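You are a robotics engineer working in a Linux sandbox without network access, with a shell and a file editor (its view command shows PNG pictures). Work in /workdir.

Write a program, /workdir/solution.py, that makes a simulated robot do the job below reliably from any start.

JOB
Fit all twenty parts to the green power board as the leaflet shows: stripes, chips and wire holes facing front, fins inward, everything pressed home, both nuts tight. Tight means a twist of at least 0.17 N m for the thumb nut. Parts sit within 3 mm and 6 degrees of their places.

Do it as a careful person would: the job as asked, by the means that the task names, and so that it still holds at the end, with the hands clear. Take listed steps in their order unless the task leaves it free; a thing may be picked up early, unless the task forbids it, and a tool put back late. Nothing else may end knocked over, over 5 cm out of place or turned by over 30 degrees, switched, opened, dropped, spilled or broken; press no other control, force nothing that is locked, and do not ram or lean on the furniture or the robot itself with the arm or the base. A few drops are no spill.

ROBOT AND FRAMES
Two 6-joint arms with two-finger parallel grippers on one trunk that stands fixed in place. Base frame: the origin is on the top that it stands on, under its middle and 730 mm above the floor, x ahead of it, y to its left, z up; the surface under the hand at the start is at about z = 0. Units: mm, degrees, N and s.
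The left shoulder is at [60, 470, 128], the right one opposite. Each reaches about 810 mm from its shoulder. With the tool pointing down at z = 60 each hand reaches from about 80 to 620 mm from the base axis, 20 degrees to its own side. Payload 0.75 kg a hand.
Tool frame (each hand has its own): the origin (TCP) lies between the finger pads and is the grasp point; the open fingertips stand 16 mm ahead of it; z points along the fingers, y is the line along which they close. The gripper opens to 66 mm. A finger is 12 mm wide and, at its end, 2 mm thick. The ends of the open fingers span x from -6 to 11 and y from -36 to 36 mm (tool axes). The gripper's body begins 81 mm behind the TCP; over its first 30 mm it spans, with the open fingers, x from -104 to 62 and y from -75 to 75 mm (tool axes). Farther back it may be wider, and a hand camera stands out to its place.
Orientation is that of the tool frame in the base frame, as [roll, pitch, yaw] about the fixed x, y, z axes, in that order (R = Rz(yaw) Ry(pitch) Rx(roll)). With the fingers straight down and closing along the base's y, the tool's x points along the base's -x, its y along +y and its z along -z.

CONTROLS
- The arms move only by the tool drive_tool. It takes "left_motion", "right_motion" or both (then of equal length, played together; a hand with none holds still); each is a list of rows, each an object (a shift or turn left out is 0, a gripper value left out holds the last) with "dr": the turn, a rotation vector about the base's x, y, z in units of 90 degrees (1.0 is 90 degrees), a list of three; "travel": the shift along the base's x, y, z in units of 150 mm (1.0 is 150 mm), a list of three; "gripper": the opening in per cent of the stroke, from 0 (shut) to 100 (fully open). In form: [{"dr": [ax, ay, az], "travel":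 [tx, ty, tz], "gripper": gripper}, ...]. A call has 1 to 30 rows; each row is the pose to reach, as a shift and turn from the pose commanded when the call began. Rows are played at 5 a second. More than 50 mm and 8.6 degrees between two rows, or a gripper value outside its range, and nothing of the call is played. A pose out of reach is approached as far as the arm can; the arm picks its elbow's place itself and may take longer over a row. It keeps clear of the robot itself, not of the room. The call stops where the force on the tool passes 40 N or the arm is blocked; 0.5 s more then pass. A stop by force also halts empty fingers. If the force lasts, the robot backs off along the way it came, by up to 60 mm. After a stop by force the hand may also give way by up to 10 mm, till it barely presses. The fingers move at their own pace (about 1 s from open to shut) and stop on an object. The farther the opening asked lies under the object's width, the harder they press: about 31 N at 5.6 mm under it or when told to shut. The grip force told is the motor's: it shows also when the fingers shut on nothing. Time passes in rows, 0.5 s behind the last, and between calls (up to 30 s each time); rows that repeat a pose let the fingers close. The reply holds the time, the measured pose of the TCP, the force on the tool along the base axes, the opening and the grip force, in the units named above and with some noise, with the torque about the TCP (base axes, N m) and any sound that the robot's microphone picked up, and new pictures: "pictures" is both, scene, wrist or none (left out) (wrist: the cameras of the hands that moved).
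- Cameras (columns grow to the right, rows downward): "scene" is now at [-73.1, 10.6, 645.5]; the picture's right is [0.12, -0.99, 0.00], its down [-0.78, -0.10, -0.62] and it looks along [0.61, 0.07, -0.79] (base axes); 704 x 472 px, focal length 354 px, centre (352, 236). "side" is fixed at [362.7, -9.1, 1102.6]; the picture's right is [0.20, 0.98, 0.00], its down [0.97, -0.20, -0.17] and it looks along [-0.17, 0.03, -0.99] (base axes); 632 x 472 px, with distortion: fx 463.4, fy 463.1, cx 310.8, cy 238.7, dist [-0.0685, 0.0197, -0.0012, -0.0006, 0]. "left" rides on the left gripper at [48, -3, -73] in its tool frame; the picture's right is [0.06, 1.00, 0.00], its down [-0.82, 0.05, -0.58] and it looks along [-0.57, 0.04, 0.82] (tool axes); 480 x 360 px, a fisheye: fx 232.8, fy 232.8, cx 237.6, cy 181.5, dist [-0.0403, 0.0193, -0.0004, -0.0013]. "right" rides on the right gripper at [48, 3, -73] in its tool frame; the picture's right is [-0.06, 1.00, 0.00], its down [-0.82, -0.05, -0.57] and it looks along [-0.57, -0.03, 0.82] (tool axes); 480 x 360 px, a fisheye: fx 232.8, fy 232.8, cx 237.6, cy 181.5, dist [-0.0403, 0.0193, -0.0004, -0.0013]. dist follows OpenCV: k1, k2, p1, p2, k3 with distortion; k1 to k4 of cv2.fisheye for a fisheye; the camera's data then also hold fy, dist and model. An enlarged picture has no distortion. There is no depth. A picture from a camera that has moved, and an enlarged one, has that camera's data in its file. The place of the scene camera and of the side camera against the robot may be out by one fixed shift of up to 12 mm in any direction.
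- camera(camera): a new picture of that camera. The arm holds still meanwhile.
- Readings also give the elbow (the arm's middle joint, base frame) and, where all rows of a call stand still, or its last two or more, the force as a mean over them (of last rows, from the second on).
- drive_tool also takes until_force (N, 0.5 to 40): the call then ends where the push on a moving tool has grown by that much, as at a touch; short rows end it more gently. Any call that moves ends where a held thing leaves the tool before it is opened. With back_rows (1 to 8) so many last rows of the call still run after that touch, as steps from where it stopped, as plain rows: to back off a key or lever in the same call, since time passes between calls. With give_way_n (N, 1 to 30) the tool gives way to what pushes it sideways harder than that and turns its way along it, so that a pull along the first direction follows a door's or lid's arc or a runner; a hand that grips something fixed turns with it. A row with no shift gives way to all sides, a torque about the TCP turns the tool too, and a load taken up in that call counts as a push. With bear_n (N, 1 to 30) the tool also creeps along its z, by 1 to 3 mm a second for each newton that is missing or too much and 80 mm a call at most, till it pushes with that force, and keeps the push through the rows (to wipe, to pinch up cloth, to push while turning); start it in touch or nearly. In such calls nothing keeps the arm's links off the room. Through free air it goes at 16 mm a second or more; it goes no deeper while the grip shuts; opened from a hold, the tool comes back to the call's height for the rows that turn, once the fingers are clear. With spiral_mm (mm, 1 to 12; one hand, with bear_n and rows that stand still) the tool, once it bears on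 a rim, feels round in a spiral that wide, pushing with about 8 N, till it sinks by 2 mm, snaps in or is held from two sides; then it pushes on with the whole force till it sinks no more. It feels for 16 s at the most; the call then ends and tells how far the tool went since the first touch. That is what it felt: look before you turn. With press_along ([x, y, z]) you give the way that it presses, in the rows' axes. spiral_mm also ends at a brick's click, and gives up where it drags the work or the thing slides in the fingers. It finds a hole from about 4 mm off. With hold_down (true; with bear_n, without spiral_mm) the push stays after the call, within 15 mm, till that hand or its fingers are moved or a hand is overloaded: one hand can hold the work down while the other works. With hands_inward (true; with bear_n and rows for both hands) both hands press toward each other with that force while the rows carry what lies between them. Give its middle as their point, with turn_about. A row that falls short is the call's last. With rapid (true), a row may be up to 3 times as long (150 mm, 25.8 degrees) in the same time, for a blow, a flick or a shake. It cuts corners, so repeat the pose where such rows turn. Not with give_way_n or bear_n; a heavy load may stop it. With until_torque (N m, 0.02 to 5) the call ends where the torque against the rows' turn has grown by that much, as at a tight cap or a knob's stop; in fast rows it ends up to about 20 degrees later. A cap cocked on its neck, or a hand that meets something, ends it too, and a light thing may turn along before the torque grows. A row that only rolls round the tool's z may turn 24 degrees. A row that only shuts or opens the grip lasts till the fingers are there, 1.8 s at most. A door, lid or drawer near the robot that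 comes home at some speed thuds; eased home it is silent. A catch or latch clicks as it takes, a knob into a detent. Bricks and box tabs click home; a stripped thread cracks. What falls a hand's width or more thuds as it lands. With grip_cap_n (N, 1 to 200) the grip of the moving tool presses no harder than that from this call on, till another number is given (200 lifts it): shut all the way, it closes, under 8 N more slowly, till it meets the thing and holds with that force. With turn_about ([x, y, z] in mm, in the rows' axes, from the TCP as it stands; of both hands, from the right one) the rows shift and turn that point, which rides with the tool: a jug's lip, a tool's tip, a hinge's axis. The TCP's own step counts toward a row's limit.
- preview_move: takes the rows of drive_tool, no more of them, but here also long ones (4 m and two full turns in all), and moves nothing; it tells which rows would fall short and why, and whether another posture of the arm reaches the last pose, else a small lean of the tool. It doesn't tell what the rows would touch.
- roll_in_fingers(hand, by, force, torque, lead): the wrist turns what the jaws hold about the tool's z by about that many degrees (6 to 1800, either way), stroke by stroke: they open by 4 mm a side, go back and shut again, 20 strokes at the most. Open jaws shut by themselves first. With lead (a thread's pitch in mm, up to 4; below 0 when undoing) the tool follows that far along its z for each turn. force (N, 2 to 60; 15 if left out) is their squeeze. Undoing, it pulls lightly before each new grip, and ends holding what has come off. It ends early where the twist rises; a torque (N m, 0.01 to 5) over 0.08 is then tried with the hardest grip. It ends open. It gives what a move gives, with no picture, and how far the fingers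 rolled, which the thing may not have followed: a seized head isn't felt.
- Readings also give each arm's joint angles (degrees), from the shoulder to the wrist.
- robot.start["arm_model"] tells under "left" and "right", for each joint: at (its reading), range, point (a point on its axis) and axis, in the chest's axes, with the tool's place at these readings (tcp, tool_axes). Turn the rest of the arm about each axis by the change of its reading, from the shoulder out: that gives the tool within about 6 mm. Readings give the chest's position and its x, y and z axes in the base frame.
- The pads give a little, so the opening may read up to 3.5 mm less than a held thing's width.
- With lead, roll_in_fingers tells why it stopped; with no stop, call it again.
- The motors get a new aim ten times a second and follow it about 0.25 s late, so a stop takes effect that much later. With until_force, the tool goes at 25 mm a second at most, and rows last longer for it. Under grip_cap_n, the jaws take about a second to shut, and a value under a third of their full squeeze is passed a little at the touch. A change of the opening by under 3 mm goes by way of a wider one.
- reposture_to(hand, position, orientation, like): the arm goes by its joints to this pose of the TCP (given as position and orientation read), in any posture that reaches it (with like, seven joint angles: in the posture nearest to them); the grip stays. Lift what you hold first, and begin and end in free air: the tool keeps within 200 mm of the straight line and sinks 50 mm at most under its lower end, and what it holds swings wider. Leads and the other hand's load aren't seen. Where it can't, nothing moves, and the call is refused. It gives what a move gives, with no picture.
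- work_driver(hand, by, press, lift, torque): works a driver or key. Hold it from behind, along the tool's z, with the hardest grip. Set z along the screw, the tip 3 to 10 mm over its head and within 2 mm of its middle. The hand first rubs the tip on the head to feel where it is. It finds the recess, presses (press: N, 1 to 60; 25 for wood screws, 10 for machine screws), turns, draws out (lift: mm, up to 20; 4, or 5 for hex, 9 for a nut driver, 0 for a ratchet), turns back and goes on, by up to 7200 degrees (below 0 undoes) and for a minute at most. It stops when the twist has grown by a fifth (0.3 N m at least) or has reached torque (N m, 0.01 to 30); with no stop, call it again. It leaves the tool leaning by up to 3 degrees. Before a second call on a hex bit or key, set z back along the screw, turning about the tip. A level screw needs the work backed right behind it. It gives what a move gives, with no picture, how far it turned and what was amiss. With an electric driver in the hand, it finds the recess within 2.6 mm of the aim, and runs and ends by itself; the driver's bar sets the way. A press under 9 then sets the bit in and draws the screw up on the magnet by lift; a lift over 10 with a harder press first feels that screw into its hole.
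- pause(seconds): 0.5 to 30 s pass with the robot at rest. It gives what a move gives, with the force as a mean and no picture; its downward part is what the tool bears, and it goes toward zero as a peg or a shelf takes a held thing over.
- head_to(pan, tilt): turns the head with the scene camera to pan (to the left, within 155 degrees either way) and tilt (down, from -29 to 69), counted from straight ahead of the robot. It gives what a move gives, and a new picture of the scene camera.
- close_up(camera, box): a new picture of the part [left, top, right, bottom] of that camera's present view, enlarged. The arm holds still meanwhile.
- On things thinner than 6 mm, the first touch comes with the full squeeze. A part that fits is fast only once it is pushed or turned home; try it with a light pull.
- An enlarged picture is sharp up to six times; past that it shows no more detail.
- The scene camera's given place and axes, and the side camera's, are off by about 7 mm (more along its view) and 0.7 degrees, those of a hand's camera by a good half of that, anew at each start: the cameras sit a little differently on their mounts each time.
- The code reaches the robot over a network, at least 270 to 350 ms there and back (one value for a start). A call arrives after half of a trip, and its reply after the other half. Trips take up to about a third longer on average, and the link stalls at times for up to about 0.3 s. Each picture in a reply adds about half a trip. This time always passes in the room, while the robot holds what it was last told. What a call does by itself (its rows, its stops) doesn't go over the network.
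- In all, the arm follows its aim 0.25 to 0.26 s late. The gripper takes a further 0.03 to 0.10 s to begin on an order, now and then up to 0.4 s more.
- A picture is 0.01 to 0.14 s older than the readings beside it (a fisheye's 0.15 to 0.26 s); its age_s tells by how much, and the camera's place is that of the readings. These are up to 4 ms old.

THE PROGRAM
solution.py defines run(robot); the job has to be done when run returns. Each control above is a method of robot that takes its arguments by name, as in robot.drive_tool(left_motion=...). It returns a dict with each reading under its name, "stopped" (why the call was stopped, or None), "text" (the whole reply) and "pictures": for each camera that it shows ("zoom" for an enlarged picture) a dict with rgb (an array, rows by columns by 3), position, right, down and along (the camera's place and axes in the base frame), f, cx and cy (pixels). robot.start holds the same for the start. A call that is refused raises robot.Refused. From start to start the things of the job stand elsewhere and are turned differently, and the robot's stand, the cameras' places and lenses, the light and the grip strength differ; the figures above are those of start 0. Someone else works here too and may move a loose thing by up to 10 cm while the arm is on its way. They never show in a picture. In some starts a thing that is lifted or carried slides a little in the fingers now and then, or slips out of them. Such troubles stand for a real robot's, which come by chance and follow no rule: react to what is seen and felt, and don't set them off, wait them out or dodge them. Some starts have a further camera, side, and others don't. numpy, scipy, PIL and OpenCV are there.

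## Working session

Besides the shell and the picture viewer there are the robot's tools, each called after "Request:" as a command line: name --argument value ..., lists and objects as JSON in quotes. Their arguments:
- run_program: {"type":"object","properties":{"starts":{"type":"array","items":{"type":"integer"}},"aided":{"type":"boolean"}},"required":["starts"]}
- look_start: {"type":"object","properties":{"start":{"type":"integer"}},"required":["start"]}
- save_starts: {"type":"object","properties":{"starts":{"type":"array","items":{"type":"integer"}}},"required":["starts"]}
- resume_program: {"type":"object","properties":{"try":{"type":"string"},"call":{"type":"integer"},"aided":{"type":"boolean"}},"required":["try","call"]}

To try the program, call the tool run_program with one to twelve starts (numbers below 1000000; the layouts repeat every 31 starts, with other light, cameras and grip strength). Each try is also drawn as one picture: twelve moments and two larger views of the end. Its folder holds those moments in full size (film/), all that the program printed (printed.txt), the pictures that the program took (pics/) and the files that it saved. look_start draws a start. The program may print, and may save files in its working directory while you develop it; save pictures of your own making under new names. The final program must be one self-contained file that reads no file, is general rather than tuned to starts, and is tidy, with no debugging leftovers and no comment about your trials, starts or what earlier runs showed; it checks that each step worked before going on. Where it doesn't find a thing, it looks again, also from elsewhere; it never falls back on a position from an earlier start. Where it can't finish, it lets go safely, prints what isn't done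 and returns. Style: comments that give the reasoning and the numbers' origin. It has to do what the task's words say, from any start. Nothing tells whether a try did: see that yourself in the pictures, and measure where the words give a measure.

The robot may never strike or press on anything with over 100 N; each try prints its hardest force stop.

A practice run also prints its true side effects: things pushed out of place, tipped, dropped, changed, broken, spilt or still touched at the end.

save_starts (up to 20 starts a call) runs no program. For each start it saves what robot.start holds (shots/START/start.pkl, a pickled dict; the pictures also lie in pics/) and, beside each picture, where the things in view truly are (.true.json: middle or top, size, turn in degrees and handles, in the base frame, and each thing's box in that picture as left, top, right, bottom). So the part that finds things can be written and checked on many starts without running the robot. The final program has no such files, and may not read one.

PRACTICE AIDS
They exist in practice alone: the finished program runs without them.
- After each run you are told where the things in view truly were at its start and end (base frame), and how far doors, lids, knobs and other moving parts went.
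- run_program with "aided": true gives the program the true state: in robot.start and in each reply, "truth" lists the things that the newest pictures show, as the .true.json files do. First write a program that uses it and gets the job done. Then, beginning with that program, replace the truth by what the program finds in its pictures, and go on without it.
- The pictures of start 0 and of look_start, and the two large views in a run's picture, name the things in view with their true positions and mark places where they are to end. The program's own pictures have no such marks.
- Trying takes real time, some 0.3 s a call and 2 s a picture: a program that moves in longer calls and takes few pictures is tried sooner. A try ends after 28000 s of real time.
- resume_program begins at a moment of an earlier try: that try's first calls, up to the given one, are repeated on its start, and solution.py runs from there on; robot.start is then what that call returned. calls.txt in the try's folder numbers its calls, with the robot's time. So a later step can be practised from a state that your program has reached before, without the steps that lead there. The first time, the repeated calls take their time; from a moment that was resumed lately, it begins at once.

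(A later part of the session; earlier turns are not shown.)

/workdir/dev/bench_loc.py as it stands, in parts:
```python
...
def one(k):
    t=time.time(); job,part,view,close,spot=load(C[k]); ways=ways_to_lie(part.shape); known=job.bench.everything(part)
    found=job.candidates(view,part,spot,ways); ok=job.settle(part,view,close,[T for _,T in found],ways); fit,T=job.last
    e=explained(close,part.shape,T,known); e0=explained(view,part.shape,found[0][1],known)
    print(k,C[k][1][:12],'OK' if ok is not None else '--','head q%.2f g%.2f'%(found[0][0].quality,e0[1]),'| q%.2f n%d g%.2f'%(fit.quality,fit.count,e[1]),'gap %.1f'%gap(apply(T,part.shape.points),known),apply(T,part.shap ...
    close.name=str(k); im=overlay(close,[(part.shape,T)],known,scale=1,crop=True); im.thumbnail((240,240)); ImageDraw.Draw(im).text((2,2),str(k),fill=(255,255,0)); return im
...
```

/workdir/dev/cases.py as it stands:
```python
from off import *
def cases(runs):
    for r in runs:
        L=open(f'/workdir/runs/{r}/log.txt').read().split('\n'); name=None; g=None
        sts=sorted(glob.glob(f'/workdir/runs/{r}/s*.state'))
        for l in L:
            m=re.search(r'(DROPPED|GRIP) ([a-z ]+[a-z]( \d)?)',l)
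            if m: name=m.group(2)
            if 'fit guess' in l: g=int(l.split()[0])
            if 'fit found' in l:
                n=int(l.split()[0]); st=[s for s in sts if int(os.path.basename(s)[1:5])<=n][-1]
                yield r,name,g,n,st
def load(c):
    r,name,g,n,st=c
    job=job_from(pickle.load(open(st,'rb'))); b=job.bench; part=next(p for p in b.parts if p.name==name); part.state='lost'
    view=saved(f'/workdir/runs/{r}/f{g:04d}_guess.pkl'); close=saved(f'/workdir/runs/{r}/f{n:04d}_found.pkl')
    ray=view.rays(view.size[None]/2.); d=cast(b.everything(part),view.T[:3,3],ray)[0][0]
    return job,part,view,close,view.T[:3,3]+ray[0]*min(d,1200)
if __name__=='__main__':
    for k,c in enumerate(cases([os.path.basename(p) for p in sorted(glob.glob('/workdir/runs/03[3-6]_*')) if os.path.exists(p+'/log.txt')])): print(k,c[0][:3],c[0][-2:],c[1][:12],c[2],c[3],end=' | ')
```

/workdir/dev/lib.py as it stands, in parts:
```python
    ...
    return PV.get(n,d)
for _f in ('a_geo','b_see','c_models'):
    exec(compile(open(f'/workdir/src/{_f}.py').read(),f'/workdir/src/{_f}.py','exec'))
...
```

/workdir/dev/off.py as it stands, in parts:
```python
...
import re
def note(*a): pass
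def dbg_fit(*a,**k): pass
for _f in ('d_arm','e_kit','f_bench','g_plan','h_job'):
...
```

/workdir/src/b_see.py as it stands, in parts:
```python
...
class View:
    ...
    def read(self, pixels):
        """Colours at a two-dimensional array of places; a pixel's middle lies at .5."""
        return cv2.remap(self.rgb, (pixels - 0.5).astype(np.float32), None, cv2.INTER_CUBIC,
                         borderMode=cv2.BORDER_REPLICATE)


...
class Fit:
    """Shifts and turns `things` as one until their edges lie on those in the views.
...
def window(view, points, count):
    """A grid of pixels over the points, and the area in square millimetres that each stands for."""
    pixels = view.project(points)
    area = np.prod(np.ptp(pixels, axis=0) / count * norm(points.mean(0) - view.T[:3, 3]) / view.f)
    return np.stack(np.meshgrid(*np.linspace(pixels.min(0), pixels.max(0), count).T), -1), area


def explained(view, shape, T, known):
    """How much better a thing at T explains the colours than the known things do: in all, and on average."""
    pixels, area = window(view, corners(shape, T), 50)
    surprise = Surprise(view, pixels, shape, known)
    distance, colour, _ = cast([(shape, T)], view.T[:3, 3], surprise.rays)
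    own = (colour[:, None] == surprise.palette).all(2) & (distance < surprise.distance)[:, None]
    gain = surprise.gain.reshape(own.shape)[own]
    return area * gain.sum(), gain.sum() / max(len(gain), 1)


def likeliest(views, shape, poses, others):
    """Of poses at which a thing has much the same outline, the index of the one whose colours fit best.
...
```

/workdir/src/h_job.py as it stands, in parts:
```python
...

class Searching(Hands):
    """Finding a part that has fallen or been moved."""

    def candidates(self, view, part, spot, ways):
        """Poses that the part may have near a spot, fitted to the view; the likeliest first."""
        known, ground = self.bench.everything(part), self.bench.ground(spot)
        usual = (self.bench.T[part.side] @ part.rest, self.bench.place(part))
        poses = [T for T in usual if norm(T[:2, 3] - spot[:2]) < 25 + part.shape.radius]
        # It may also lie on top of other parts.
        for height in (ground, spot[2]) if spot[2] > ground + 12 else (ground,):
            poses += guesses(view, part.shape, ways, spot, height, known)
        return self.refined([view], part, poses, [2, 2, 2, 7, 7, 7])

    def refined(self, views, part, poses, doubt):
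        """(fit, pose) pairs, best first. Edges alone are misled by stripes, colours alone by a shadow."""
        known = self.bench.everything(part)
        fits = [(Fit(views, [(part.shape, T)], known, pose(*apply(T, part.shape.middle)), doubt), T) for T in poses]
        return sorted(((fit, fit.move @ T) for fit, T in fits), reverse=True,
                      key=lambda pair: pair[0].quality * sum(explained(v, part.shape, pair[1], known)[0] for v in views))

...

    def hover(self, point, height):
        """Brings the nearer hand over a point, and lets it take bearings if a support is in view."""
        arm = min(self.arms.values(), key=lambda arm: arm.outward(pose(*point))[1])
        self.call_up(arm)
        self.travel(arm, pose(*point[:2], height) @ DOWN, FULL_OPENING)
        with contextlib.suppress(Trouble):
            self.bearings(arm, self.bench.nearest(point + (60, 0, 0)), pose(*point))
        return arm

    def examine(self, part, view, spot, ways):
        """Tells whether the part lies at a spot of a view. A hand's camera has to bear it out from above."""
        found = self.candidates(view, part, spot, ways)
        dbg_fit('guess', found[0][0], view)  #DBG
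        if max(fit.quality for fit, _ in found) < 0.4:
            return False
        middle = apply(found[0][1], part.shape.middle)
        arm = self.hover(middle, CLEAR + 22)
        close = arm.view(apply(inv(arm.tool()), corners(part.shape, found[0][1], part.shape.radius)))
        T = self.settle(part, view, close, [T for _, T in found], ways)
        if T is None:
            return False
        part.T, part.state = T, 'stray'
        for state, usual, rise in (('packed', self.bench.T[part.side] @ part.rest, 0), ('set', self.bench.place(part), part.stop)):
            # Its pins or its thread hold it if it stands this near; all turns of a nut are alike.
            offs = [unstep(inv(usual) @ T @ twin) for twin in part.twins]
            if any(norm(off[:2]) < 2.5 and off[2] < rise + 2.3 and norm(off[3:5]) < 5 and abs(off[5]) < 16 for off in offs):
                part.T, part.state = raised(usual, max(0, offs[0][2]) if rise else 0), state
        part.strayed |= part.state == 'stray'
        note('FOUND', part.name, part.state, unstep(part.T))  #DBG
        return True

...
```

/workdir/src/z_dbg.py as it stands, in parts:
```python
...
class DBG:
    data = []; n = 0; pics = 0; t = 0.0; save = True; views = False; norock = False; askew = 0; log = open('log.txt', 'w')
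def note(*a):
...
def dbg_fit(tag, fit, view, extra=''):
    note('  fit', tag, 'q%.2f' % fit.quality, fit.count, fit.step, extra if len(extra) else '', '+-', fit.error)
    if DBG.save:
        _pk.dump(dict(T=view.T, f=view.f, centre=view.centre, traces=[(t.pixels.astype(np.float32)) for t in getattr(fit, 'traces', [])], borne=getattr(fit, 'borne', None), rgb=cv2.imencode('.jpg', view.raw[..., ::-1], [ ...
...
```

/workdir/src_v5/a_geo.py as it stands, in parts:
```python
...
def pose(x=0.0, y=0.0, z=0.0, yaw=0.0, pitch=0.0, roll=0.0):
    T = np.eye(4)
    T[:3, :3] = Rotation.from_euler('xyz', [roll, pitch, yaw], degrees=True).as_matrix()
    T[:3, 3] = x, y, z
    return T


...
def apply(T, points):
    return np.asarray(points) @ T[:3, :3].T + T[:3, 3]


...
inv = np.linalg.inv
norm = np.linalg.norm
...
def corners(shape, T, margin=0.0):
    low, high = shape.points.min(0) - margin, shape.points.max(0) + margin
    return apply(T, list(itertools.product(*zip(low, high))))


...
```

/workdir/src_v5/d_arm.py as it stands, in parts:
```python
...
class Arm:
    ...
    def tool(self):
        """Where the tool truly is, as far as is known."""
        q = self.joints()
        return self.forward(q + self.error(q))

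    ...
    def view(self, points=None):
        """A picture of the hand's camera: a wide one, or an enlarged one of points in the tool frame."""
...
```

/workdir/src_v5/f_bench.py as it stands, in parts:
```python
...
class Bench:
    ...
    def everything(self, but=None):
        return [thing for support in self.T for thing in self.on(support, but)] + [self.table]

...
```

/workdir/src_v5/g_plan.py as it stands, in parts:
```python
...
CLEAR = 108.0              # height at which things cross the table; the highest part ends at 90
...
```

```bash
cd /workdir/dev; python - <<'E'
s=open('lib.py').read()
if 'def note' not in s:
    s=s.replace("for _f in ('a_geo'","def note(*a): pass\nfor _f in ('a_geo'",1)
    open('lib.py','w').write(s)
E
cat off.py; time python bench_loc.py '03[4-6]' 0 1 2 3 4 5 6 7 10 11 12 13 15 16 18 20 21 22 27 28 29 30 31 33 36 37 38 47 48 49 50 51 52 53 54 55 57 | sort -n
```

```text
"""Offline access to saved fits of a run."""
from lib import *
import re
def note(*a): pass
def dbg_fit(*a,**k): pass
for _f in ('d_arm','e_kit','f_bench','g_plan','h_job'):
    exec(compile(open(f'/workdir/src/{_f}.py').read(),f'/workdir/src/{_f}.py','exec'))
def unpack(d):
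    rgb=cv2.imdecode(d['rgb'],1)[...,::-1].copy()
    p=dict(rgb=rgb,f=d['f'],cx=d['centre'][0],cy=d['centre'][1]); v=View(p,d['T']); v.pic=p; v.name=''; return v
def saved(f):
    v=unpack(pickle.load(open(f,'rb'))); v.name=f.split('runs/')[-1][:-4]; return v
def shot(run,n):
    return saved(sorted(glob.glob(f'/workdir/runs/{run}/f{n:04d}_*.pkl'))[-1])
def state(run,k):
    return pickle.load(open(sorted(glob.glob(f'/workdir/runs/{run}/s*_'+(f'before{k}' if isinstance(k,int) else k)+'.state'))[0],'rb'))
def vec(l): return np.array(re.search(r'\[([^\]]*)\]',l).group(1).split(),float)
def section(run,name):
    out=[];on=False
    for l in open(f'/workdir/runs/{run}/log.txt'):
        if ' GRIP ' in l: on=name in l
        if on: out.append(l)
    return out
def job_from(d):
    job=Job.__new__(Job); job.link=None; b=job.bench=Bench(None); job.arms={}
    if 'rest' in d:
        r=d['rest']; b.T=dict(board=r['board_T'],**r['mat_T']); b.head,b.eye=r['head'],r['eye']
    else:
        b.__dict__.update(d['bench']); b.first_views=[unpack(v) for v in d['views']]
    for p,st in zip(b.parts,d['parts']): p.T,p.state=st[0],st[1].replace('loose','packed')
    for side,v in d['arms'].items():
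        a=job.arms[side]=Arm.__new__(Arm); a.__dict__.update(v); a.held=None; a.sense=np.sign(a.axes[0,2])
    return job
0 ring choke -- head q0.40 g0.00 | q0.73 n374 g0.07 gap 0.1 [ 400. -180.   11.] [ 1.  -0.  -0.1] 9s
1 ring choke -- head q0.81 g0.04 | q0.63 n484 g0.06 gap 2.4 [175. -51.  13.] [ 1.  0. -0.] 9s
2 large transf -- head q0.92 g0.01 | q0.98 n251 g-0.01 gap -0.0 [ 409. -209.   36.] [ 1. -0. -0.] 6s
3 terminal blo -- head q0.54 g-0.18 | q0.64 n78 g-0.27 gap -8.8 [ 251. -165.    4.] [ 0.   1.  -0.1] 5s
4 terminal blo -- head q0.81 g-0.24 | q0.42 n136 g-0.29 gap -1.5 [126.  51.  11.] [0. 1. 0.] 5s
5 terminal blo -- head q0.70 g-0.29 | q0.67 n107 g-0.30 gap 2.3 [131. -51.  15.] [-0.1  1.   0. ] 4s
6 striped capa -- head q0.91 g0.16 | q0.78 n107 g-0.07 gap -1.6 [225. 373.  28.] [0.2 1.  0. ] 5s
7 terminal blo -- head q0.39 g0.04 | q0.33 n54 g0.07 gap -2.6 [ 217. -196.   10.] [ 0.1  0.  -1. ] 4s
10 terminal blo -- head q0.00 g-0.39 | q0.05 n40 g-0.39 gap -3.2 [ 362. -446.   14.] [ 0.6  0.6 -0.5] 3s
11 right film c -- head q0.88 g-0.10 | q0.68 n147 g-0.06 gap 0.0 [304. 315.  32.] [-1.  -0.   0.2] 4s
12 blue card -- head q0.75 g0.10 | q0.25 n95 g-0.01 gap -2.9 [441. -74.  19.] [ 0.7 -0.5  0.5] 3s
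13 blue card -- head q0.78 g-0.02 | q0.18 n130 g-0.23 gap -1.8 [452. -89.  31.] [0.2 0.4 0.9] 4s
15 front heat s -- head q0.47 g0.10 | q0.93 n388 g0.07 gap 0.9 [310. 227.  27.] [ 1.   0.3 -0. ] 10s
16 front heat s -- head q0.41 g0.15 | q0.61 n219 g0.01 gap -9.7 [125.  46.  19.] [0.9 0.3 0.4] 9s
18 small transf -- head q0.90 g0.09 | q0.95 n275 g0.08 gap 0.2 [ 360. -409.   30.] [-0.  0.  1.] 7s
20 ring choke OK head q0.78 g0.13 | q0.84 n296 g0.15 gap -0.2 [ 392. -220.   18.] [-0.9 -0.  -0.5] 9s
21 large transf -- head q0.98 g0.00 | q0.57 n237 g-0.10 gap -3.0 [ 331. -224.   38.] [-0.  1.  0.] 7s
22 fuse -- head q0.00 g0.04 | q0.36 n14 g0.10 gap 5.2 [ 639. -486.   16.] [-0.5  0.8  0.4] 3s
27 fuse -- head q0.31 g0.05 | q0.39 n18 g0.06 gap -2.2 [ 641. -401.   17.] [-0.1 -1.   0. ] 2s
28 fuse -- head q0.06 g-0.23 | q0.53 n17 g0.09 gap 0.3 [ 630. -213.   16.] [ 0.6 -0.7 -0.4] 3s
29 red card -- head q0.50 g-0.17 | q0.49 n105 g-0.03 gap -2.6 [316. -84.  52.] [ 0.1 -0.4 -0.9] 4s
30 fuse -- head q0.70 g-0.19 | q0.79 n127 g-0.05 gap -0.2 [285.  11.  34.] [ 0.9 -0.1 -0.3] 4s
31 blue card -- head q0.38 g-0.15 | q0.62 n92 g-0.19 gap -2.5 [345. -32.  51.] [ 0.2 -0.8 -0.5] 4s
33 fuse -- head q0.52 g-0.11 | q0.62 n65 g-0.07 gap -9.9 [135. -48.   3.] [ 0.5 -0.7 -0.5] 3s
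36 ring choke -- head q0.52 g-0.03 | q0.31 n366 g-0.03 gap -0.5 [445. -44.  39.] [-0.7 -0.   0.7] 10s
37 ring choke -- head q0.11 g-0.16 | q0.12 n219 g-0.20 gap -5.5 [252. -66.  20.] [-0.2  0.8 -0.5] 10s
38 ring choke -- head q0.67 g0.03 | q0.42 n196 g-0.23 gap -5.4 [262. -21.  21.] [-0.2  0.3 -0.9] 10s
47 small transf -- head q0.91 g0.04 | q0.93 n257 g0.03 gap -3.7 [309.  12.  32.] [-0. -0.  1.] 7s
48 rear heat si -- head q0.81 g0.03 | q0.99 n806 g0.06 gap 0.5 [357. 443.  29.] [-1.  0.  0.] 11s
49 rear heat si -- head q0.43 g0.05 | q0.99 n782 g0.07 gap 0.3 [359. 442.  29.] [-1. -0.  0.] 10s
50 rear heat si -- head q0.01 g-0.34 | q0.11 n258 g-0.36 gap 2.9 [147.  47.  54.] [-0.1 -0.9 -0.5] 10s
51 rear heat si -- head q0.41 g0.05 | q0.99 n778 g0.06 gap 0.3 [359. 442.  29.] [-1. -0.  0.] 11s
52 rear heat si -- head q0.88 g0.12 | q0.95 n752 g0.08 gap -1.7 [137.  49.  13.] [-1. -0.  0.] 9s
53 rear heat si -- head q0.06 g0.05 | q0.08 n743 g-0.17 gap 2.2 [188. -11.  42.] [-0.7  0.5 -0.5] 12s
54 rear heat si -- head q0.88 g0.13 | q0.95 n696 g0.08 gap -2.3 [137.  56.  13.] [-1.  0. -0.] 10s
55 rear heat si -- head q0.23 g-0.04 | q0.51 n154 g-0.00 gap -7.7 [194.  68.  20.] [ 0.1 -0.1 -1. ] 10s
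57 rear heat si -- head q0.55 g0.07 | q0.87 n896 g0.09 gap -1.5 [150.  50.  14.] [-1.  0.  0.] 11s
real	2m13.225s
user	4m5.132s
sys	0m0.509s
```

View /workdir/tmp/m.png

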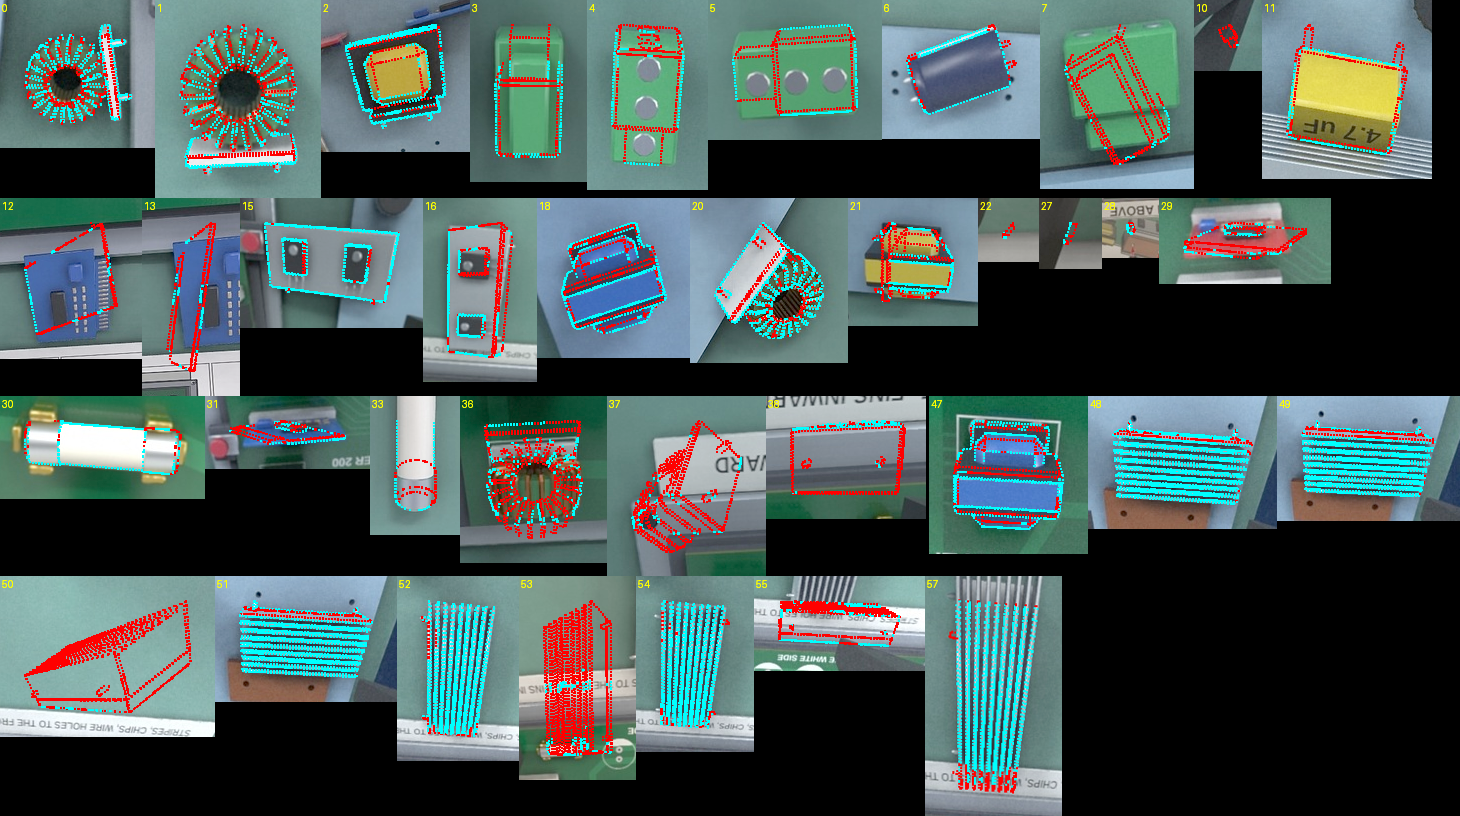

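```bash
cd /workdir; grep -n "def corners" -A8 src/*.py; python - <<'E'
s=open('src/b_see.py').read()
s=s.replace("pixels, area = window(view, corners(shape, T), 50)","pixels, area = window(view, corners(shape, T, 0.7 * shape.radius), 80)      # what lies around it gauges the light")
open('src/b_see.py','w').write(s)
E
cd dev; time python bench_loc.py '03[4-6]' 0 1 2 3 4 5 6 7 10 11 12 13 15 16 18 20 21 22 27 28 29 30 31 33 36 37 38 47 48 49 50 51 52 53 54 55 57 | sort -n
```

```text
src/a_geo.py:173:def corners(shape, T, margin=0.0):
src/a_geo.py-174-    low, high = shape.points.min(0) - margin, shape.points.max(0) + margin
src/a_geo.py-175-    return apply(T, list(itertools.product(*zip(low, high))))
src/a_geo.py-176-
src/a_geo.py-177-
src/a_geo.py-178-def ways_to_lie(shape):
src/a_geo.py-179-    """Poses with the thing's middle over the origin and its lowest point at z = 0, and whether it
src/a_geo.py-180-    would rest so by itself. They lie about 25 degrees apart, since it may also lean on something."""
src/a_geo.py-181-    faces = ConvexHull(shape.points - shape.middle).equations
0 ring choke -- head q0.40 g0.04 | q0.72 n367 g0.07 gap 0.3 [ 400. -180.   11.] [-1.   0.  -0.1] 10s
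1 ring choke -- head q0.81 g0.07 | q0.64 n478 g0.06 gap -2.0 [177. -51.  13.] [-1.  -0.  -0.3] 10s
2 large transf OK head q0.92 g0.16 | q0.98 n252 g0.21 gap 0.0 [ 409. -209.   36.] [ 1. -0. -0.] 7s
3 terminal blo OK head q0.89 g0.09 | q0.89 n103 g0.11 gap -0.8 [ 251. -165.   11.] [ 0. -0. -1.] 6s
4 terminal blo OK head q0.98 g0.10 | q0.95 n177 g0.14 gap -1.1 [126.  51.  11.] [ 0. -0.  1.] 5s
5 terminal blo OK head q0.98 g0.10 | q0.88 n157 g0.13 gap 1.4 [130. -52.  14.] [ 0. -0.  1.] 5s
6 striped capa OK head q0.91 g0.21 | q0.90 n91 g0.23 gap -6.4 [227. 368.  28.] [ 0.2 -1.   0. ] 7s
7 terminal blo OK head q0.83 g0.10 | q0.71 n146 g0.14 gap -0.5 [ 215. -194.    7.] [1. 0. 0.] 5s
10 terminal blo -- head q0.00 g-0.39 | q0.05 n40 g-0.38 gap -3.2 [ 362. -446.   14.] [ 0.6  0.6 -0.5] 4s
11 right film c OK head q0.92 g0.16 | q0.94 n118 g0.13 gap -0.4 [306. 315.  28.] [0.4 0.  0.9] 4s
12 blue card -- head q0.75 g0.10 | q0.32 n117 g0.01 gap -8.2 [447. -77.  16.] [-0.7  0.5  0.5] 4s
13 blue card -- head q0.78 g0.17 | q0.83 n163 g0.06 gap -3.6 [457. -73.   5.] [-1.  -0.1  0. ] 4s
15 front heat s OK head q0.63 g0.11 | q0.94 n388 g0.16 gap 0.9 [310. 227.  27.] [ 1.   0.3 -0. ] 11s
16 front heat s -- head q0.41 g-0.14 | q0.52 n162 g0.01 gap 2.2 [125.  49.  27.] [ 0.1 -0.   1. ] 11s
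18 small transf OK head q0.90 g0.17 | q0.94 n279 g0.24 gap 0.2 [ 360. -409.   30.] [-0.  0.  1.] 7s
20 ring choke OK head q0.78 g0.14 | q0.84 n296 g0.15 gap -0.2 [ 392. -220.   18.] [-0.9 -0.  -0.5] 9s
21 large transf OK head q0.99 g0.14 | q0.98 n266 g0.12 gap 0.7 [ 330. -226.   40.] [-0.  0.  1.] 7s
22 fuse -- head q0.00 g0.04 | q0.36 n14 g0.09 gap 5.2 [ 639. -486.   16.] [-0.5  0.8  0.4] 3s
27 fuse -- head q0.31 g0.06 | q0.30 n20 g0.09 gap 3.4 [ 655. -409.   18.] [ 0.6 -0.7 -0.2] 3s
28 fuse -- head q0.33 g0.00 | q0.55 n22 g0.02 gap 1.4 [ 638. -201.   14.] [-0.8 -0.4 -0.5] 3s
29 red card OK head q0.93 g0.14 | q0.89 n166 g0.12 gap -3.1 [314. -87.  47.] [-0.  0.  1.] 4s
30 fuse OK head q0.86 g0.27 | q0.71 n117 g0.33 gap -0.2 [285.  10.  34.] [0. 0. 1.] 4s
31 blue card OK head q0.89 g0.10 | q0.94 n136 g0.15 gap -1.8 [345. -26.  46.] [-0.  0.  1.] 4s
33 fuse OK head q0.69 g0.14 | q0.87 n127 g0.13 gap -0.5 [133. -48.   5.] [-1.   0.   0.3] 4s
36 ring choke OK head q0.78 g0.08 | q0.82 n278 g0.12 gap -4.0 [447. -44.  39.] [-0.  0.  1.] 11s
37 ring choke -- head q0.20 g0.05 | q0.15 n241 g-0.15 gap -5.5 [254. -70.  20.] [ 0.5 -0.6 -0.6] 12s
38 ring choke -- head q0.67 g0.12 | q0.55 n98 g0.01 gap 7.7 [240. -14.  33.] [-0.1  0.4 -0.9] 11s
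47 small transf OK head q0.91 g0.14 | q0.93 n261 g0.21 gap -3.6 [309.  12.  32.] [-0. -0.  1.] 7s
48 rear heat si OK head q0.81 g0.03 | q0.98 n864 g0.11 gap 0.8 [364. 443.  29.] [-1. -0.  0.] 11s
49 rear heat si OK head q0.65 g0.07 | q0.98 n786 g0.12 gap 0.5 [365. 443.  29.] [-1.  0. -0.] 11s
50 rear heat si -- head q0.01 g-0.22 | q0.11 n258 g-0.10 gap 2.9 [147.  47.  54.] [-0.1 -0.9 -0.5] 11s
51 rear heat si OK head q0.59 g0.07 | q0.99 n780 g0.12 gap 0.5 [365. 442.  29.] [-1.  0. -0.] 11s
52 rear heat si -- head q0.48 g-0.08 | q0.56 n196 g-0.05 gap -10.0 [145.  50.  34.] [0.  1.  0.1] 10s
53 rear heat si OK head q0.13 g0.10 | q0.76 n808 g0.15 gap -0.9 [160.  54.  18.] [-1. -0.  0.] 12s
54 rear heat si -- head q0.39 g-0.08 | q0.60 n200 g-0.04 gap -9.9 [128.  51.  36.] [ 0.  -1.  -0.1] 10s
55 rear heat si -- head q0.20 g-0.02 | q0.48 n151 g-0.00 gap -6.2 [194.  70.  21.] [ 0.1 -0.1 -1. ] 10s
57 rear heat si OK head q0.55 g0.12 | q0.86 n897 g0.16 gap -1.5 [150.  56.  14.] [-1. -0. -0.] 11s
real	2m23.146s
user	4m30.173s
sys	0m0.546s
```

View /workdir/tmp/m.png

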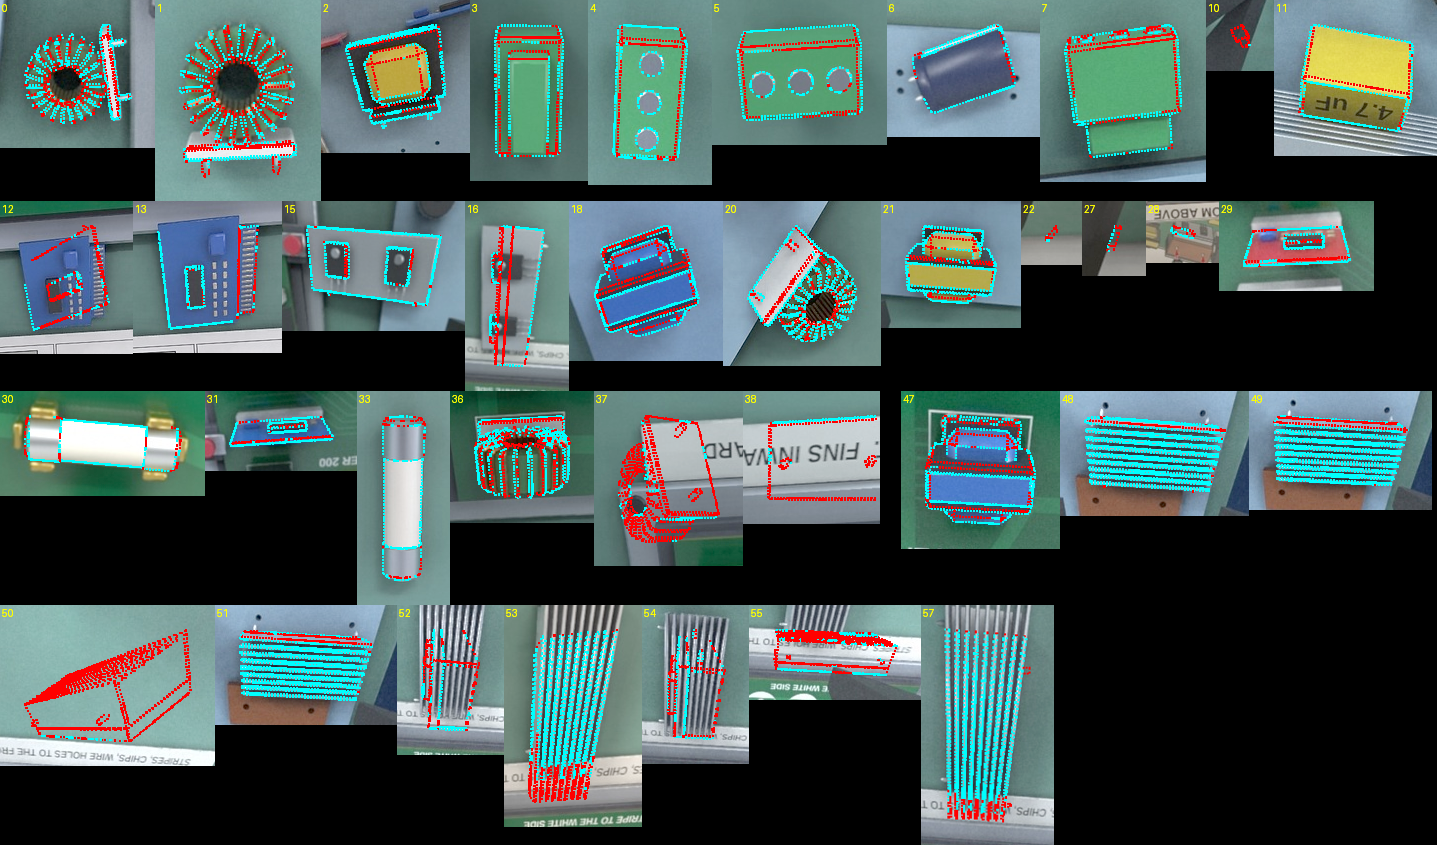

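```bash
cd /workdir; python - <<'E'
s=open('src/h_job.py').read()
a=s.index("        return self.refined([view], part, poses, [2, 2, 2, 7, 7, 7])")
b=s.index("    def hover(self")
s=s[:a]+'''        return sorted((self.tested(view, part, T, [2, 2, 2, 7, 7, 7]) for T in poses), key=lambda found: -found.merit)

    def tested(self, view, part, T, doubt):
        """Fits the part near T and judges the fit. Edges alone are misled by stripes, colours alone by a shadow."""
        known = self.bench.everything(part)
        fit = Fit([view], [(part.shape, T)], known, pose(*apply(T, part.shape.middle)), doubt)
        area, gain = explained(view, part.shape, fit.move @ T, known)
        dbg_fit('tested', fit, view, np.r_[area, gain]) if DBG.all else 0  #DBG
        return Finding(fit.move @ T, fit.quality, fit.quality ** 2 * area * max(gain + 0.15, 0.02),
                       fit.quality > 0.6 and fit.count > 50 and gain > 0.03)

    def settle(self, part, view, close, poses, ways):
        """The part's pose from a first view, the poses that it suggests and a close view; None if it isn't there.

        The two cameras may disagree by a centimetre, but hardly in their turn.
        """
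        known, middle = self.bench.everything(part), apply(poses[0], part.shape.middle)
        found = [self.tested(close, part, T, [5, 5, 3, 5, 5, 5]) for T in poses[:3]]
        found = sorted(found + self.candidates(close, part, middle * (1, 1, 0), ways), key=lambda f: -f.merit)[:4]
        T = max(found, key=lambda f: f.merit + self.tested(view, part, f.T, [5, 5, 3, 2, 2, 2]).merit).T
        poses = [T, *(T @ turn for turn in part.doubles)]
        found = self.tested(close, part, poses[likeliest([close], part.shape, poses, known)], [1, 1, 1, 3, 3, 3])
        self.last = found  #DBG
        return found.T if found.sure else None

'''+s[b:]
s=s.replace('''class Searching(Hands):
''','''Finding = collections.namedtuple('Finding', 'T quality merit sure')


class Searching(Hands):
''')
a=s.index("        found = self.candidates(view, part, spot, ways)\n        dbg_fit('guess'")
b=s.index("        part.T, part.state = T, 'stray'")
s=s[:a]+'''        found = self.candidates(view, part, spot, ways)
        dbg_fit('guess', Fit([view], [(part.shape, found[0].T)], [], found[0].T, [0.1] * 6), view, [found[0].quality])  #DBG
        if max(f.quality for f in found) < 0.4:
            return False
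        poses, middle = [f.T for f in found], part.shape.middle
        for _ in range(2):
            arm = self.hover(apply(poses[0], middle), CLEAR + 22)
            close = arm.view(apply(inv(arm.tool()), corners(part.shape, poses[0], part.shape.radius)))
            T = self.settle(part, view, close, poses, ways)
            dbg_fit('found', Fit([close], [(part.shape, self.last.T)], [], self.last.T, [0.1] * 6), close, np.r_[self.last[1:], apply(self.last.T, middle), self.last.T[2, :3]])  #DBG
            if T is None:
                return False
            if norm(apply(T, middle) - apply(poses[0], middle)) < 0.5 * part.shape.radius:
                break                         # otherwise the picture may have cut it off
            poses = [T]
'''+s[b:]
open('src/h_job.py','w').write(s)
s=open('src/b_see.py').read()
s=s.replace('''"""How much better a thing at T explains the colours than the known things do: in all, and on average."""''','''"""The area that a thing at T shows, and how much better it explains the colours there than the known things do."""''')
s=s.replace("return area * gain.sum(), gain.sum() / max(len(gain), 1)","return area * len(gain), gain.sum() / max(len(gain), 1)")
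open('src/b_see.py','w').write(s)
s=open('src/z_dbg.py').read().replace("norock = False;","norock = False; all = False;"); open('src/z_dbg.py','w').write(s)
s=open('dev/off.py').read().replace("def dbg_fit(*a,**k): pass","def dbg_fit(*a,**k): pass\nclass DBG: all=False"); open('dev/off.py','w').write(s)
s=open('dev/bench_loc.py').read()
s=s.replace("[T for _,T in found],ways); fit,T=job.last","[f.T for f in found],ways); fit=job.last; T=fit.T").replace("found[0][1]","found[0].T").replace("found[0][0].quality","found[0].quality").replace("'| q%.2f n%d g%.2f'%(fit.quality,fit.count,e[1])","'| q%.2f m%d g%.2f'%(fit.quality,fit.merit,e[1])")
open('dev/bench_loc.py','w').write(s)
E
head -20 src/a_geo.py; cd dev; time python bench_loc.py '03[4-6]' 0 1 2 3 4 5 6 7 10 11 12 13 15 16 18 20 21 22 27 28 29 30 31 33 36 37 38 47 48 49 50 51 52 53 54 55 57 | sort -n
```

```text
import collections
import contextlib
import functools
import itertools

import cv2
import numpy as np
from scipy.spatial import ConvexHull
from scipy.spatial.distance import cdist
from scipy.spatial.transform import Rotation


# ------------------------------------------------------------------------------------------------
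# Poses are 4 x 4 matrices, in millimetres. Angles are in degrees unless a name says otherwise.
# ------------------------------------------------------------------------------------------------

def pose(x=0.0, y=0.0, z=0.0, yaw=0.0, pitch=0.0, roll=0.0):
    T = np.eye(4)
    T[:3, :3] = Rotation.from_euler('xyz', [roll, pitch, yaw], degrees=True).as_matrix()
    T[:3, 3] = x, y, z
0 ring choke OK head q0.45 g0.01 | q0.71 m157 g0.08 gap 1.7 [ 400. -180.   12.] [ 1.  -0.  -0.1] 7s
1 ring choke OK head q0.81 g0.07 | q0.65 m125 g0.05 gap 0.5 [176. -51.  11.] [-1.  -0.  -0.1] 7s
2 large transf OK head q0.92 g0.16 | q0.98 m1174 g0.21 gap 0.2 [ 409. -209.   36.] [-1.  0. -0.] 5s
3 terminal blo OK head q0.89 g0.09 | q0.88 m92 g0.11 gap -0.6 [ 251. -165.   11.] [ 0.  0. -1.] 4s
4 terminal blo OK head q0.98 g0.10 | q0.95 m123 g0.14 gap -0.3 [125.  51.  12.] [ 0. -0.  1.] 4s
5 terminal blo OK head q0.98 g0.10 | q0.91 m121 g0.13 gap 1.3 [130. -52.  14.] [ 0. -0.  1.] 4s
6 striped capa OK head q0.91 g0.21 | q0.89 m497 g0.23 gap -6.3 [227. 368.  27.] [ 0.2 -1.   0. ] 4s
7 terminal blo OK head q0.83 g0.10 | q0.73 m113 g0.14 gap -0.6 [ 215. -194.    6.] [1. 0. 0.] 3s
10 terminal blo -- head q0.02 g-0.40 | q0.56 m3 g-0.38 gap 0.3 [ 406. -450.   16.] [-0.1 -0.3 -0.9] 3s
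11 right film c OK head q0.92 g0.16 | q0.96 m272 g0.13 gap -0.3 [306. 315.  28.] [0.4 0.  0.9] 3s
12 blue card -- head q0.75 g0.10 | q0.63 m101 g0.01 gap -7.0 [450. -79.  19.] [-0.6  0.7  0.4] 3s
13 blue card OK head q0.78 g0.17 | q0.87 m328 g0.07 gap -3.2 [457. -73.   3.] [-1.  -0.1  0. ] 3s
15 front heat s OK head q0.63 g0.11 | q0.92 m1459 g0.16 gap 0.9 [310. 227.  27.] [ 1.   0.3 -0. ] 9s
16 front heat s -- head q0.82 g-0.16 | q0.88 m651 g0.01 gap 1.7 [125.  51.  20.] [ 1.  -0.1 -0. ] 8s
18 small transf OK head q0.90 g0.17 | q0.93 m275 g0.24 gap 0.3 [ 360. -409.   30.] [ 0. -0.  1.] 6s
20 ring choke OK head q0.79 g0.13 | q0.83 m352 g0.15 gap -0.3 [ 392. -220.   17.] [-0.9 -0.  -0.5] 8s
21 large transf OK head q0.99 g0.14 | q0.97 m772 g0.12 gap 0.6 [ 330. -226.   40.] [ 0. -0.  1.] 6s
22 fuse -- head q0.00 g0.04 | q0.29 m12 g0.04 gap 9.7 [ 640. -506.   16.] [-0.5 -0.4  0.8] 3s
27 fuse -- head q0.31 g0.06 | q0.39 m19 g0.06 gap -1.9 [ 642. -401.   17.] [-0.1 -1.   0. ] 3s
28 fuse -- head q0.39 g0.00 | q0.42 m7 g0.01 gap -0.2 [ 630. -210.   15.] [-0.7  0.6  0.2] 2s
29 red card OK head q0.93 g0.14 | q0.90 m139 g0.11 gap -4.1 [314. -87.  48.] [-0. -0.  1.] 3s
30 fuse OK head q0.86 g0.25 | q0.82 m151 g0.35 gap -0.1 [286.  10.  31.] [-1.  -0.1  0.2] 3s
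31 blue card OK head q0.89 g0.10 | q0.94 m196 g0.14 gap -3.1 [344. -26.  47.] [-0.  0.  1.] 4s
33 fuse OK head q0.69 g0.14 | q0.83 m90 g0.12 gap 0.4 [133. -48.   6.] [-1.  -0.   0.2] 3s
36 ring choke OK head q0.78 g0.08 | q0.79 m195 g0.12 gap -4.0 [447. -44.  39.] [0. 0. 1.] 9s
37 ring choke OK head q0.35 g-0.00 | q0.82 m148 g0.04 gap -9.5 [243. -45.  14.] [-0.1 -0.  -1. ] 10s
38 ring choke -- head q0.67 g0.12 | q0.45 m41 g-0.01 gap 8.2 [240. -14.  34.] [-0.1  0.  -1. ] 10s
47 small transf OK head q0.91 g0.14 | q0.93 m244 g0.21 gap -3.7 [309.  12.  32.] [-0. -0.  1.] 6s
48 rear heat si OK head q0.81 g0.03 | q0.98 m1410 g0.11 gap 0.8 [364. 443.  30.] [-1. -0.  0.] 10s
49 rear heat si OK head q0.65 g0.07 | q0.98 m1309 g0.11 gap 1.1 [359. 442.  30.] [-1. -0. -0.] 9s
50 rear heat si -- head q0.33 g-0.07 | q0.74 m231 g-0.05 gap -4.3 [193. -32.  21.] [ 0. -0. -1.] 9s
51 rear heat si OK head q0.59 g0.07 | q0.99 m1312 g0.11 gap 0.9 [359. 442.  29.] [-1. -0.  0.] 9s
52 rear heat si -- head q0.87 g-0.08 | q0.97 m895 g0.03 gap -0.3 [137.  56.  15.] [-1. -0. -0.] 9s
53 rear heat si OK head q0.29 g0.04 | q0.81 m2236 g0.17 gap 2.9 [152.  47.  19.] [-1.  0. -0.] 11s
54 rear heat si OK head q0.87 g-0.08 | q0.97 m853 g0.03 gap -0.1 [137.  56.  15.] [-1. -0. -0.] 8s
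55 rear heat si -- head q0.39 g-0.02 | q0.52 m157 g-0.00 gap -4.0 [194.  65.  22.] [ 0.1 -0.  -1. ] 9s
57 rear heat si OK head q0.55 g0.12 | q0.92 m2657 g0.15 gap -0.6 [145.  57.  15.] [-1. -0. -0.] 10s
real	1m57.420s
user	3m39.792s
sys	0m0.205s
```

View /workdir/tmp/m.png

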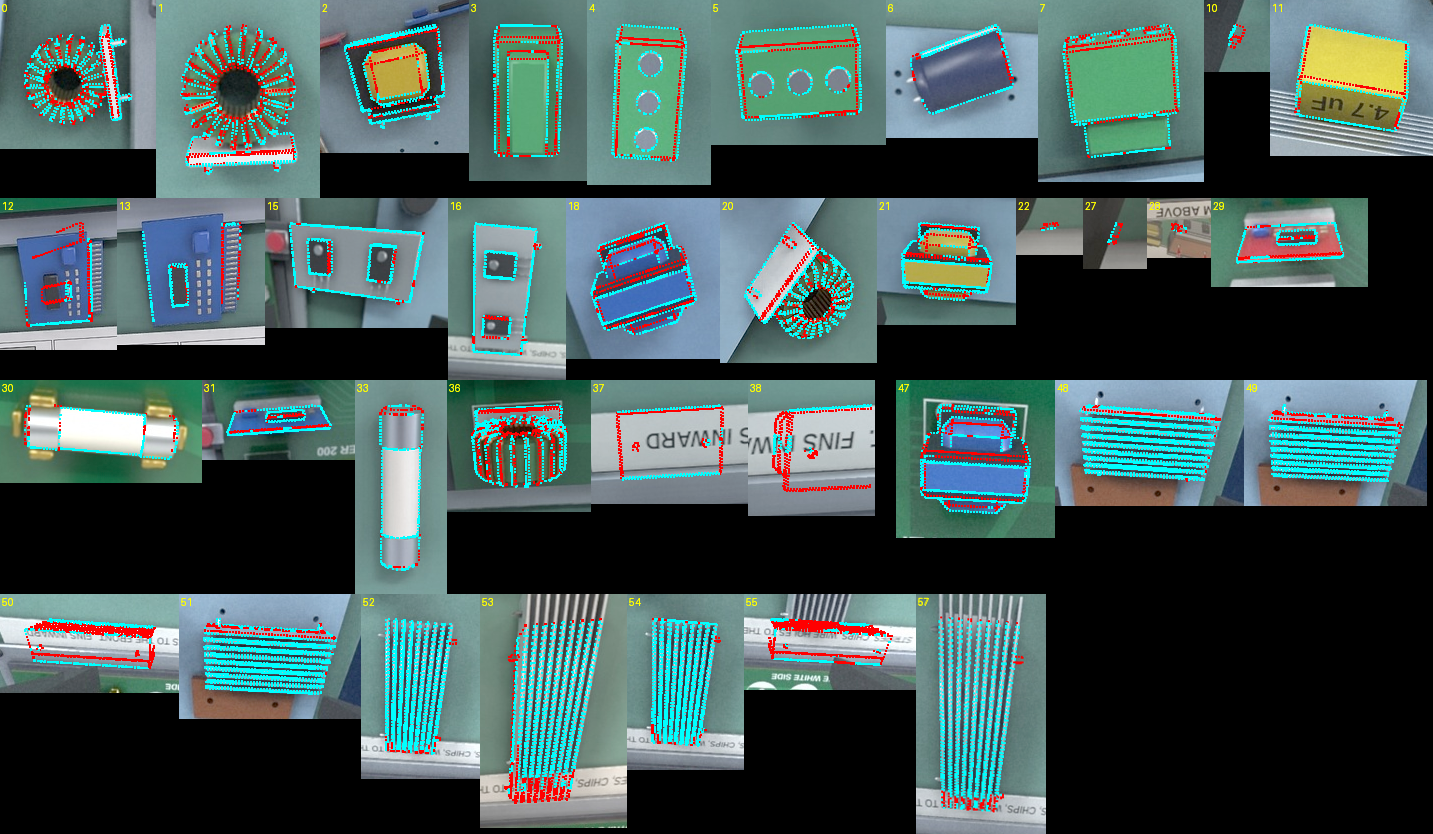

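```bash
cd /workdir; grep -n "doubles" src/*.py | grep -v h_job; sed -n '/^def heat_sink/,/^def /p' src/c_models.py; sed -n '/def ground/,/^    def /p' src/f_bench.py; cd dev; sed -i 's/^def note(\*a): pass/def note(*a):\n    if os.environ.get("NOTE"): print("   ",*a,flush=True)/' off.py; NOTE=1 python bench_loc.py '03[4-6]' 0 1 2 6 15 16 48 49 51 52 54 57
```

```text
src/e_kit.py:29:    doubles  turns after which it only looks much the same
src/e_kit.py:36:    def __init__(self, name, solids, side, rest, place, pinches, holds, twins=(), doubles=(),
src/e_kit.py:39:        self.pinches, self.holds, self.twins, self.doubles = pinches, holds, [np.eye(4), *twins], doubles
src/e_kit.py:45:        self.strayed = False      # once it has, it may be taken for one of its doubles
src/e_kit.py:57:    sink = dict(pinches=[pinch(24, 90, 24)], doubles=[around(21, **{turn: 180}) for turn in ('roll', 'pitch', 'yaw')],
src/e_kit.py:61:    cap = dict(pinches=[pinch(30, turn, z) for z in (12, 30) for turn in (90, 60, 120, 30, 150, 0)], doubles=turns,
src/e_kit.py:66:        return dict(pinches=[pinch(5, 90, 20, x=-1.6)], doubles=half, travel=8, snaps=True, binds=True,
src/e_kit.py:73:             [pinch(30, 0, z) for z in (7, 11, 15)] + [pinch(20, 90, 11, y=y) for y in (-8, 0, 8)], doubles=half),
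src/e_kit.py:81:             [pinch(24, 0, z) for z in (5, 10)] + [pinch(14, 90, 8, y=y) for y in (-6, 0, 6)], doubles=half, travel=8, snaps=True),
def heat_sink():
    """Nine fins towards -x, with shade between their tips; the two transistors sit on the back."""
    y, h, back, thick = P('hs.y', 45), P('hs.h', 42), P('hs.back', 12), P('hs.fin', 1.6)
    lows = np.linspace(P('hs.low', 0.3), h - thick, 9)
    return [box((6, back), y, (0, h), STEEL, 0.3), box((-11, 6), y - 0.3, (1, h - 1), SHADE, traced=False),
            *[box((P('hs.front', -12), 6 if k in (0, 8) else -11), y, (z, z + thick), STEEL) for k, z in enumerate(lows)],
            *[box((back, P('hs.tx', 16.5)), (k * P('hs.t0', 14), k * P('hs.t1', 30)), (P('hs.tz0', 10), P('hs.tz1', 31)),
                  BLACK, 0.6) for k in (-1, 1)], *pins('sink')]


def fan():
    def ground(self, point):
        """The height of the support or the table under a point."""
        things = [(self.shapes[support], T) for support, T in self.T.items()]
        return max(0.0, 200 - cast(things, np.r_[point[:2], 200], np.array([[0, 0, -1.0]]))[0][0])

    def view(self, points):
0 ring choke OK head q0.45 g0.01 | q0.71 m157 g0.08 gap 1.7 [ 400. -180.   12.] [ 1.  -0.  -0.1] 8s
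1 ring choke OK head q0.81 g0.07 | q0.65 m125 g0.05 gap 0.5 [176. -51.  11.] [-1.  -0.  -0.1] 8s
6 striped capa OK head q0.91 g0.21 | q0.89 m497 g0.23 gap -6.3 [227. 368.  27.] [ 0.2 -1.   0. ] 6s
2 large transf OK head q0.92 g0.16 | q0.98 m1174 g0.21 gap 0.2 [ 409. -209.   36.] [-1.  0. -0.] 6s
16 front heat s -- head q0.82 g-0.16 | q0.88 m651 g0.01 gap 1.7 [125.  51.  20.] [ 1.  -0.1 -0. ] 9s
15 front heat s OK head q0.63 g0.11 | q0.92 m1459 g0.16 gap 0.9 [310. 227.  27.] [ 1.   0.3 -0. ] 10s
48 rear heat si OK head q0.81 g0.03 | q0.98 m1410 g0.11 gap 0.8 [364. 443.  30.] [-1. -0.  0.] 11s
49 rear heat si OK head q0.65 g0.07 | q0.98 m1309 g0.11 gap 1.1 [359. 442.  30.] [-1. -0. -0.] 10s
52 rear heat si -- head q0.87 g-0.08 | q0.97 m895 g0.03 gap -0.3 [137.  56.  15.] [-1. -0. -0.] 10s
51 rear heat si OK head q0.59 g0.07 | q0.99 m1312 g0.11 gap 0.9 [359. 442.  29.] [-1. -0.  0.] 11s
54 rear heat si OK head q0.87 g-0.08 | q0.97 m853 g0.03 gap -0.1 [137.  56.  15.] [-1. -0. -0.] 9s
57 rear heat si OK head q0.55 g0.12 | q0.92 m2657 g0.15 gap -0.6 [145.  57.  15.] [-1. -0. -0.] 11s
```

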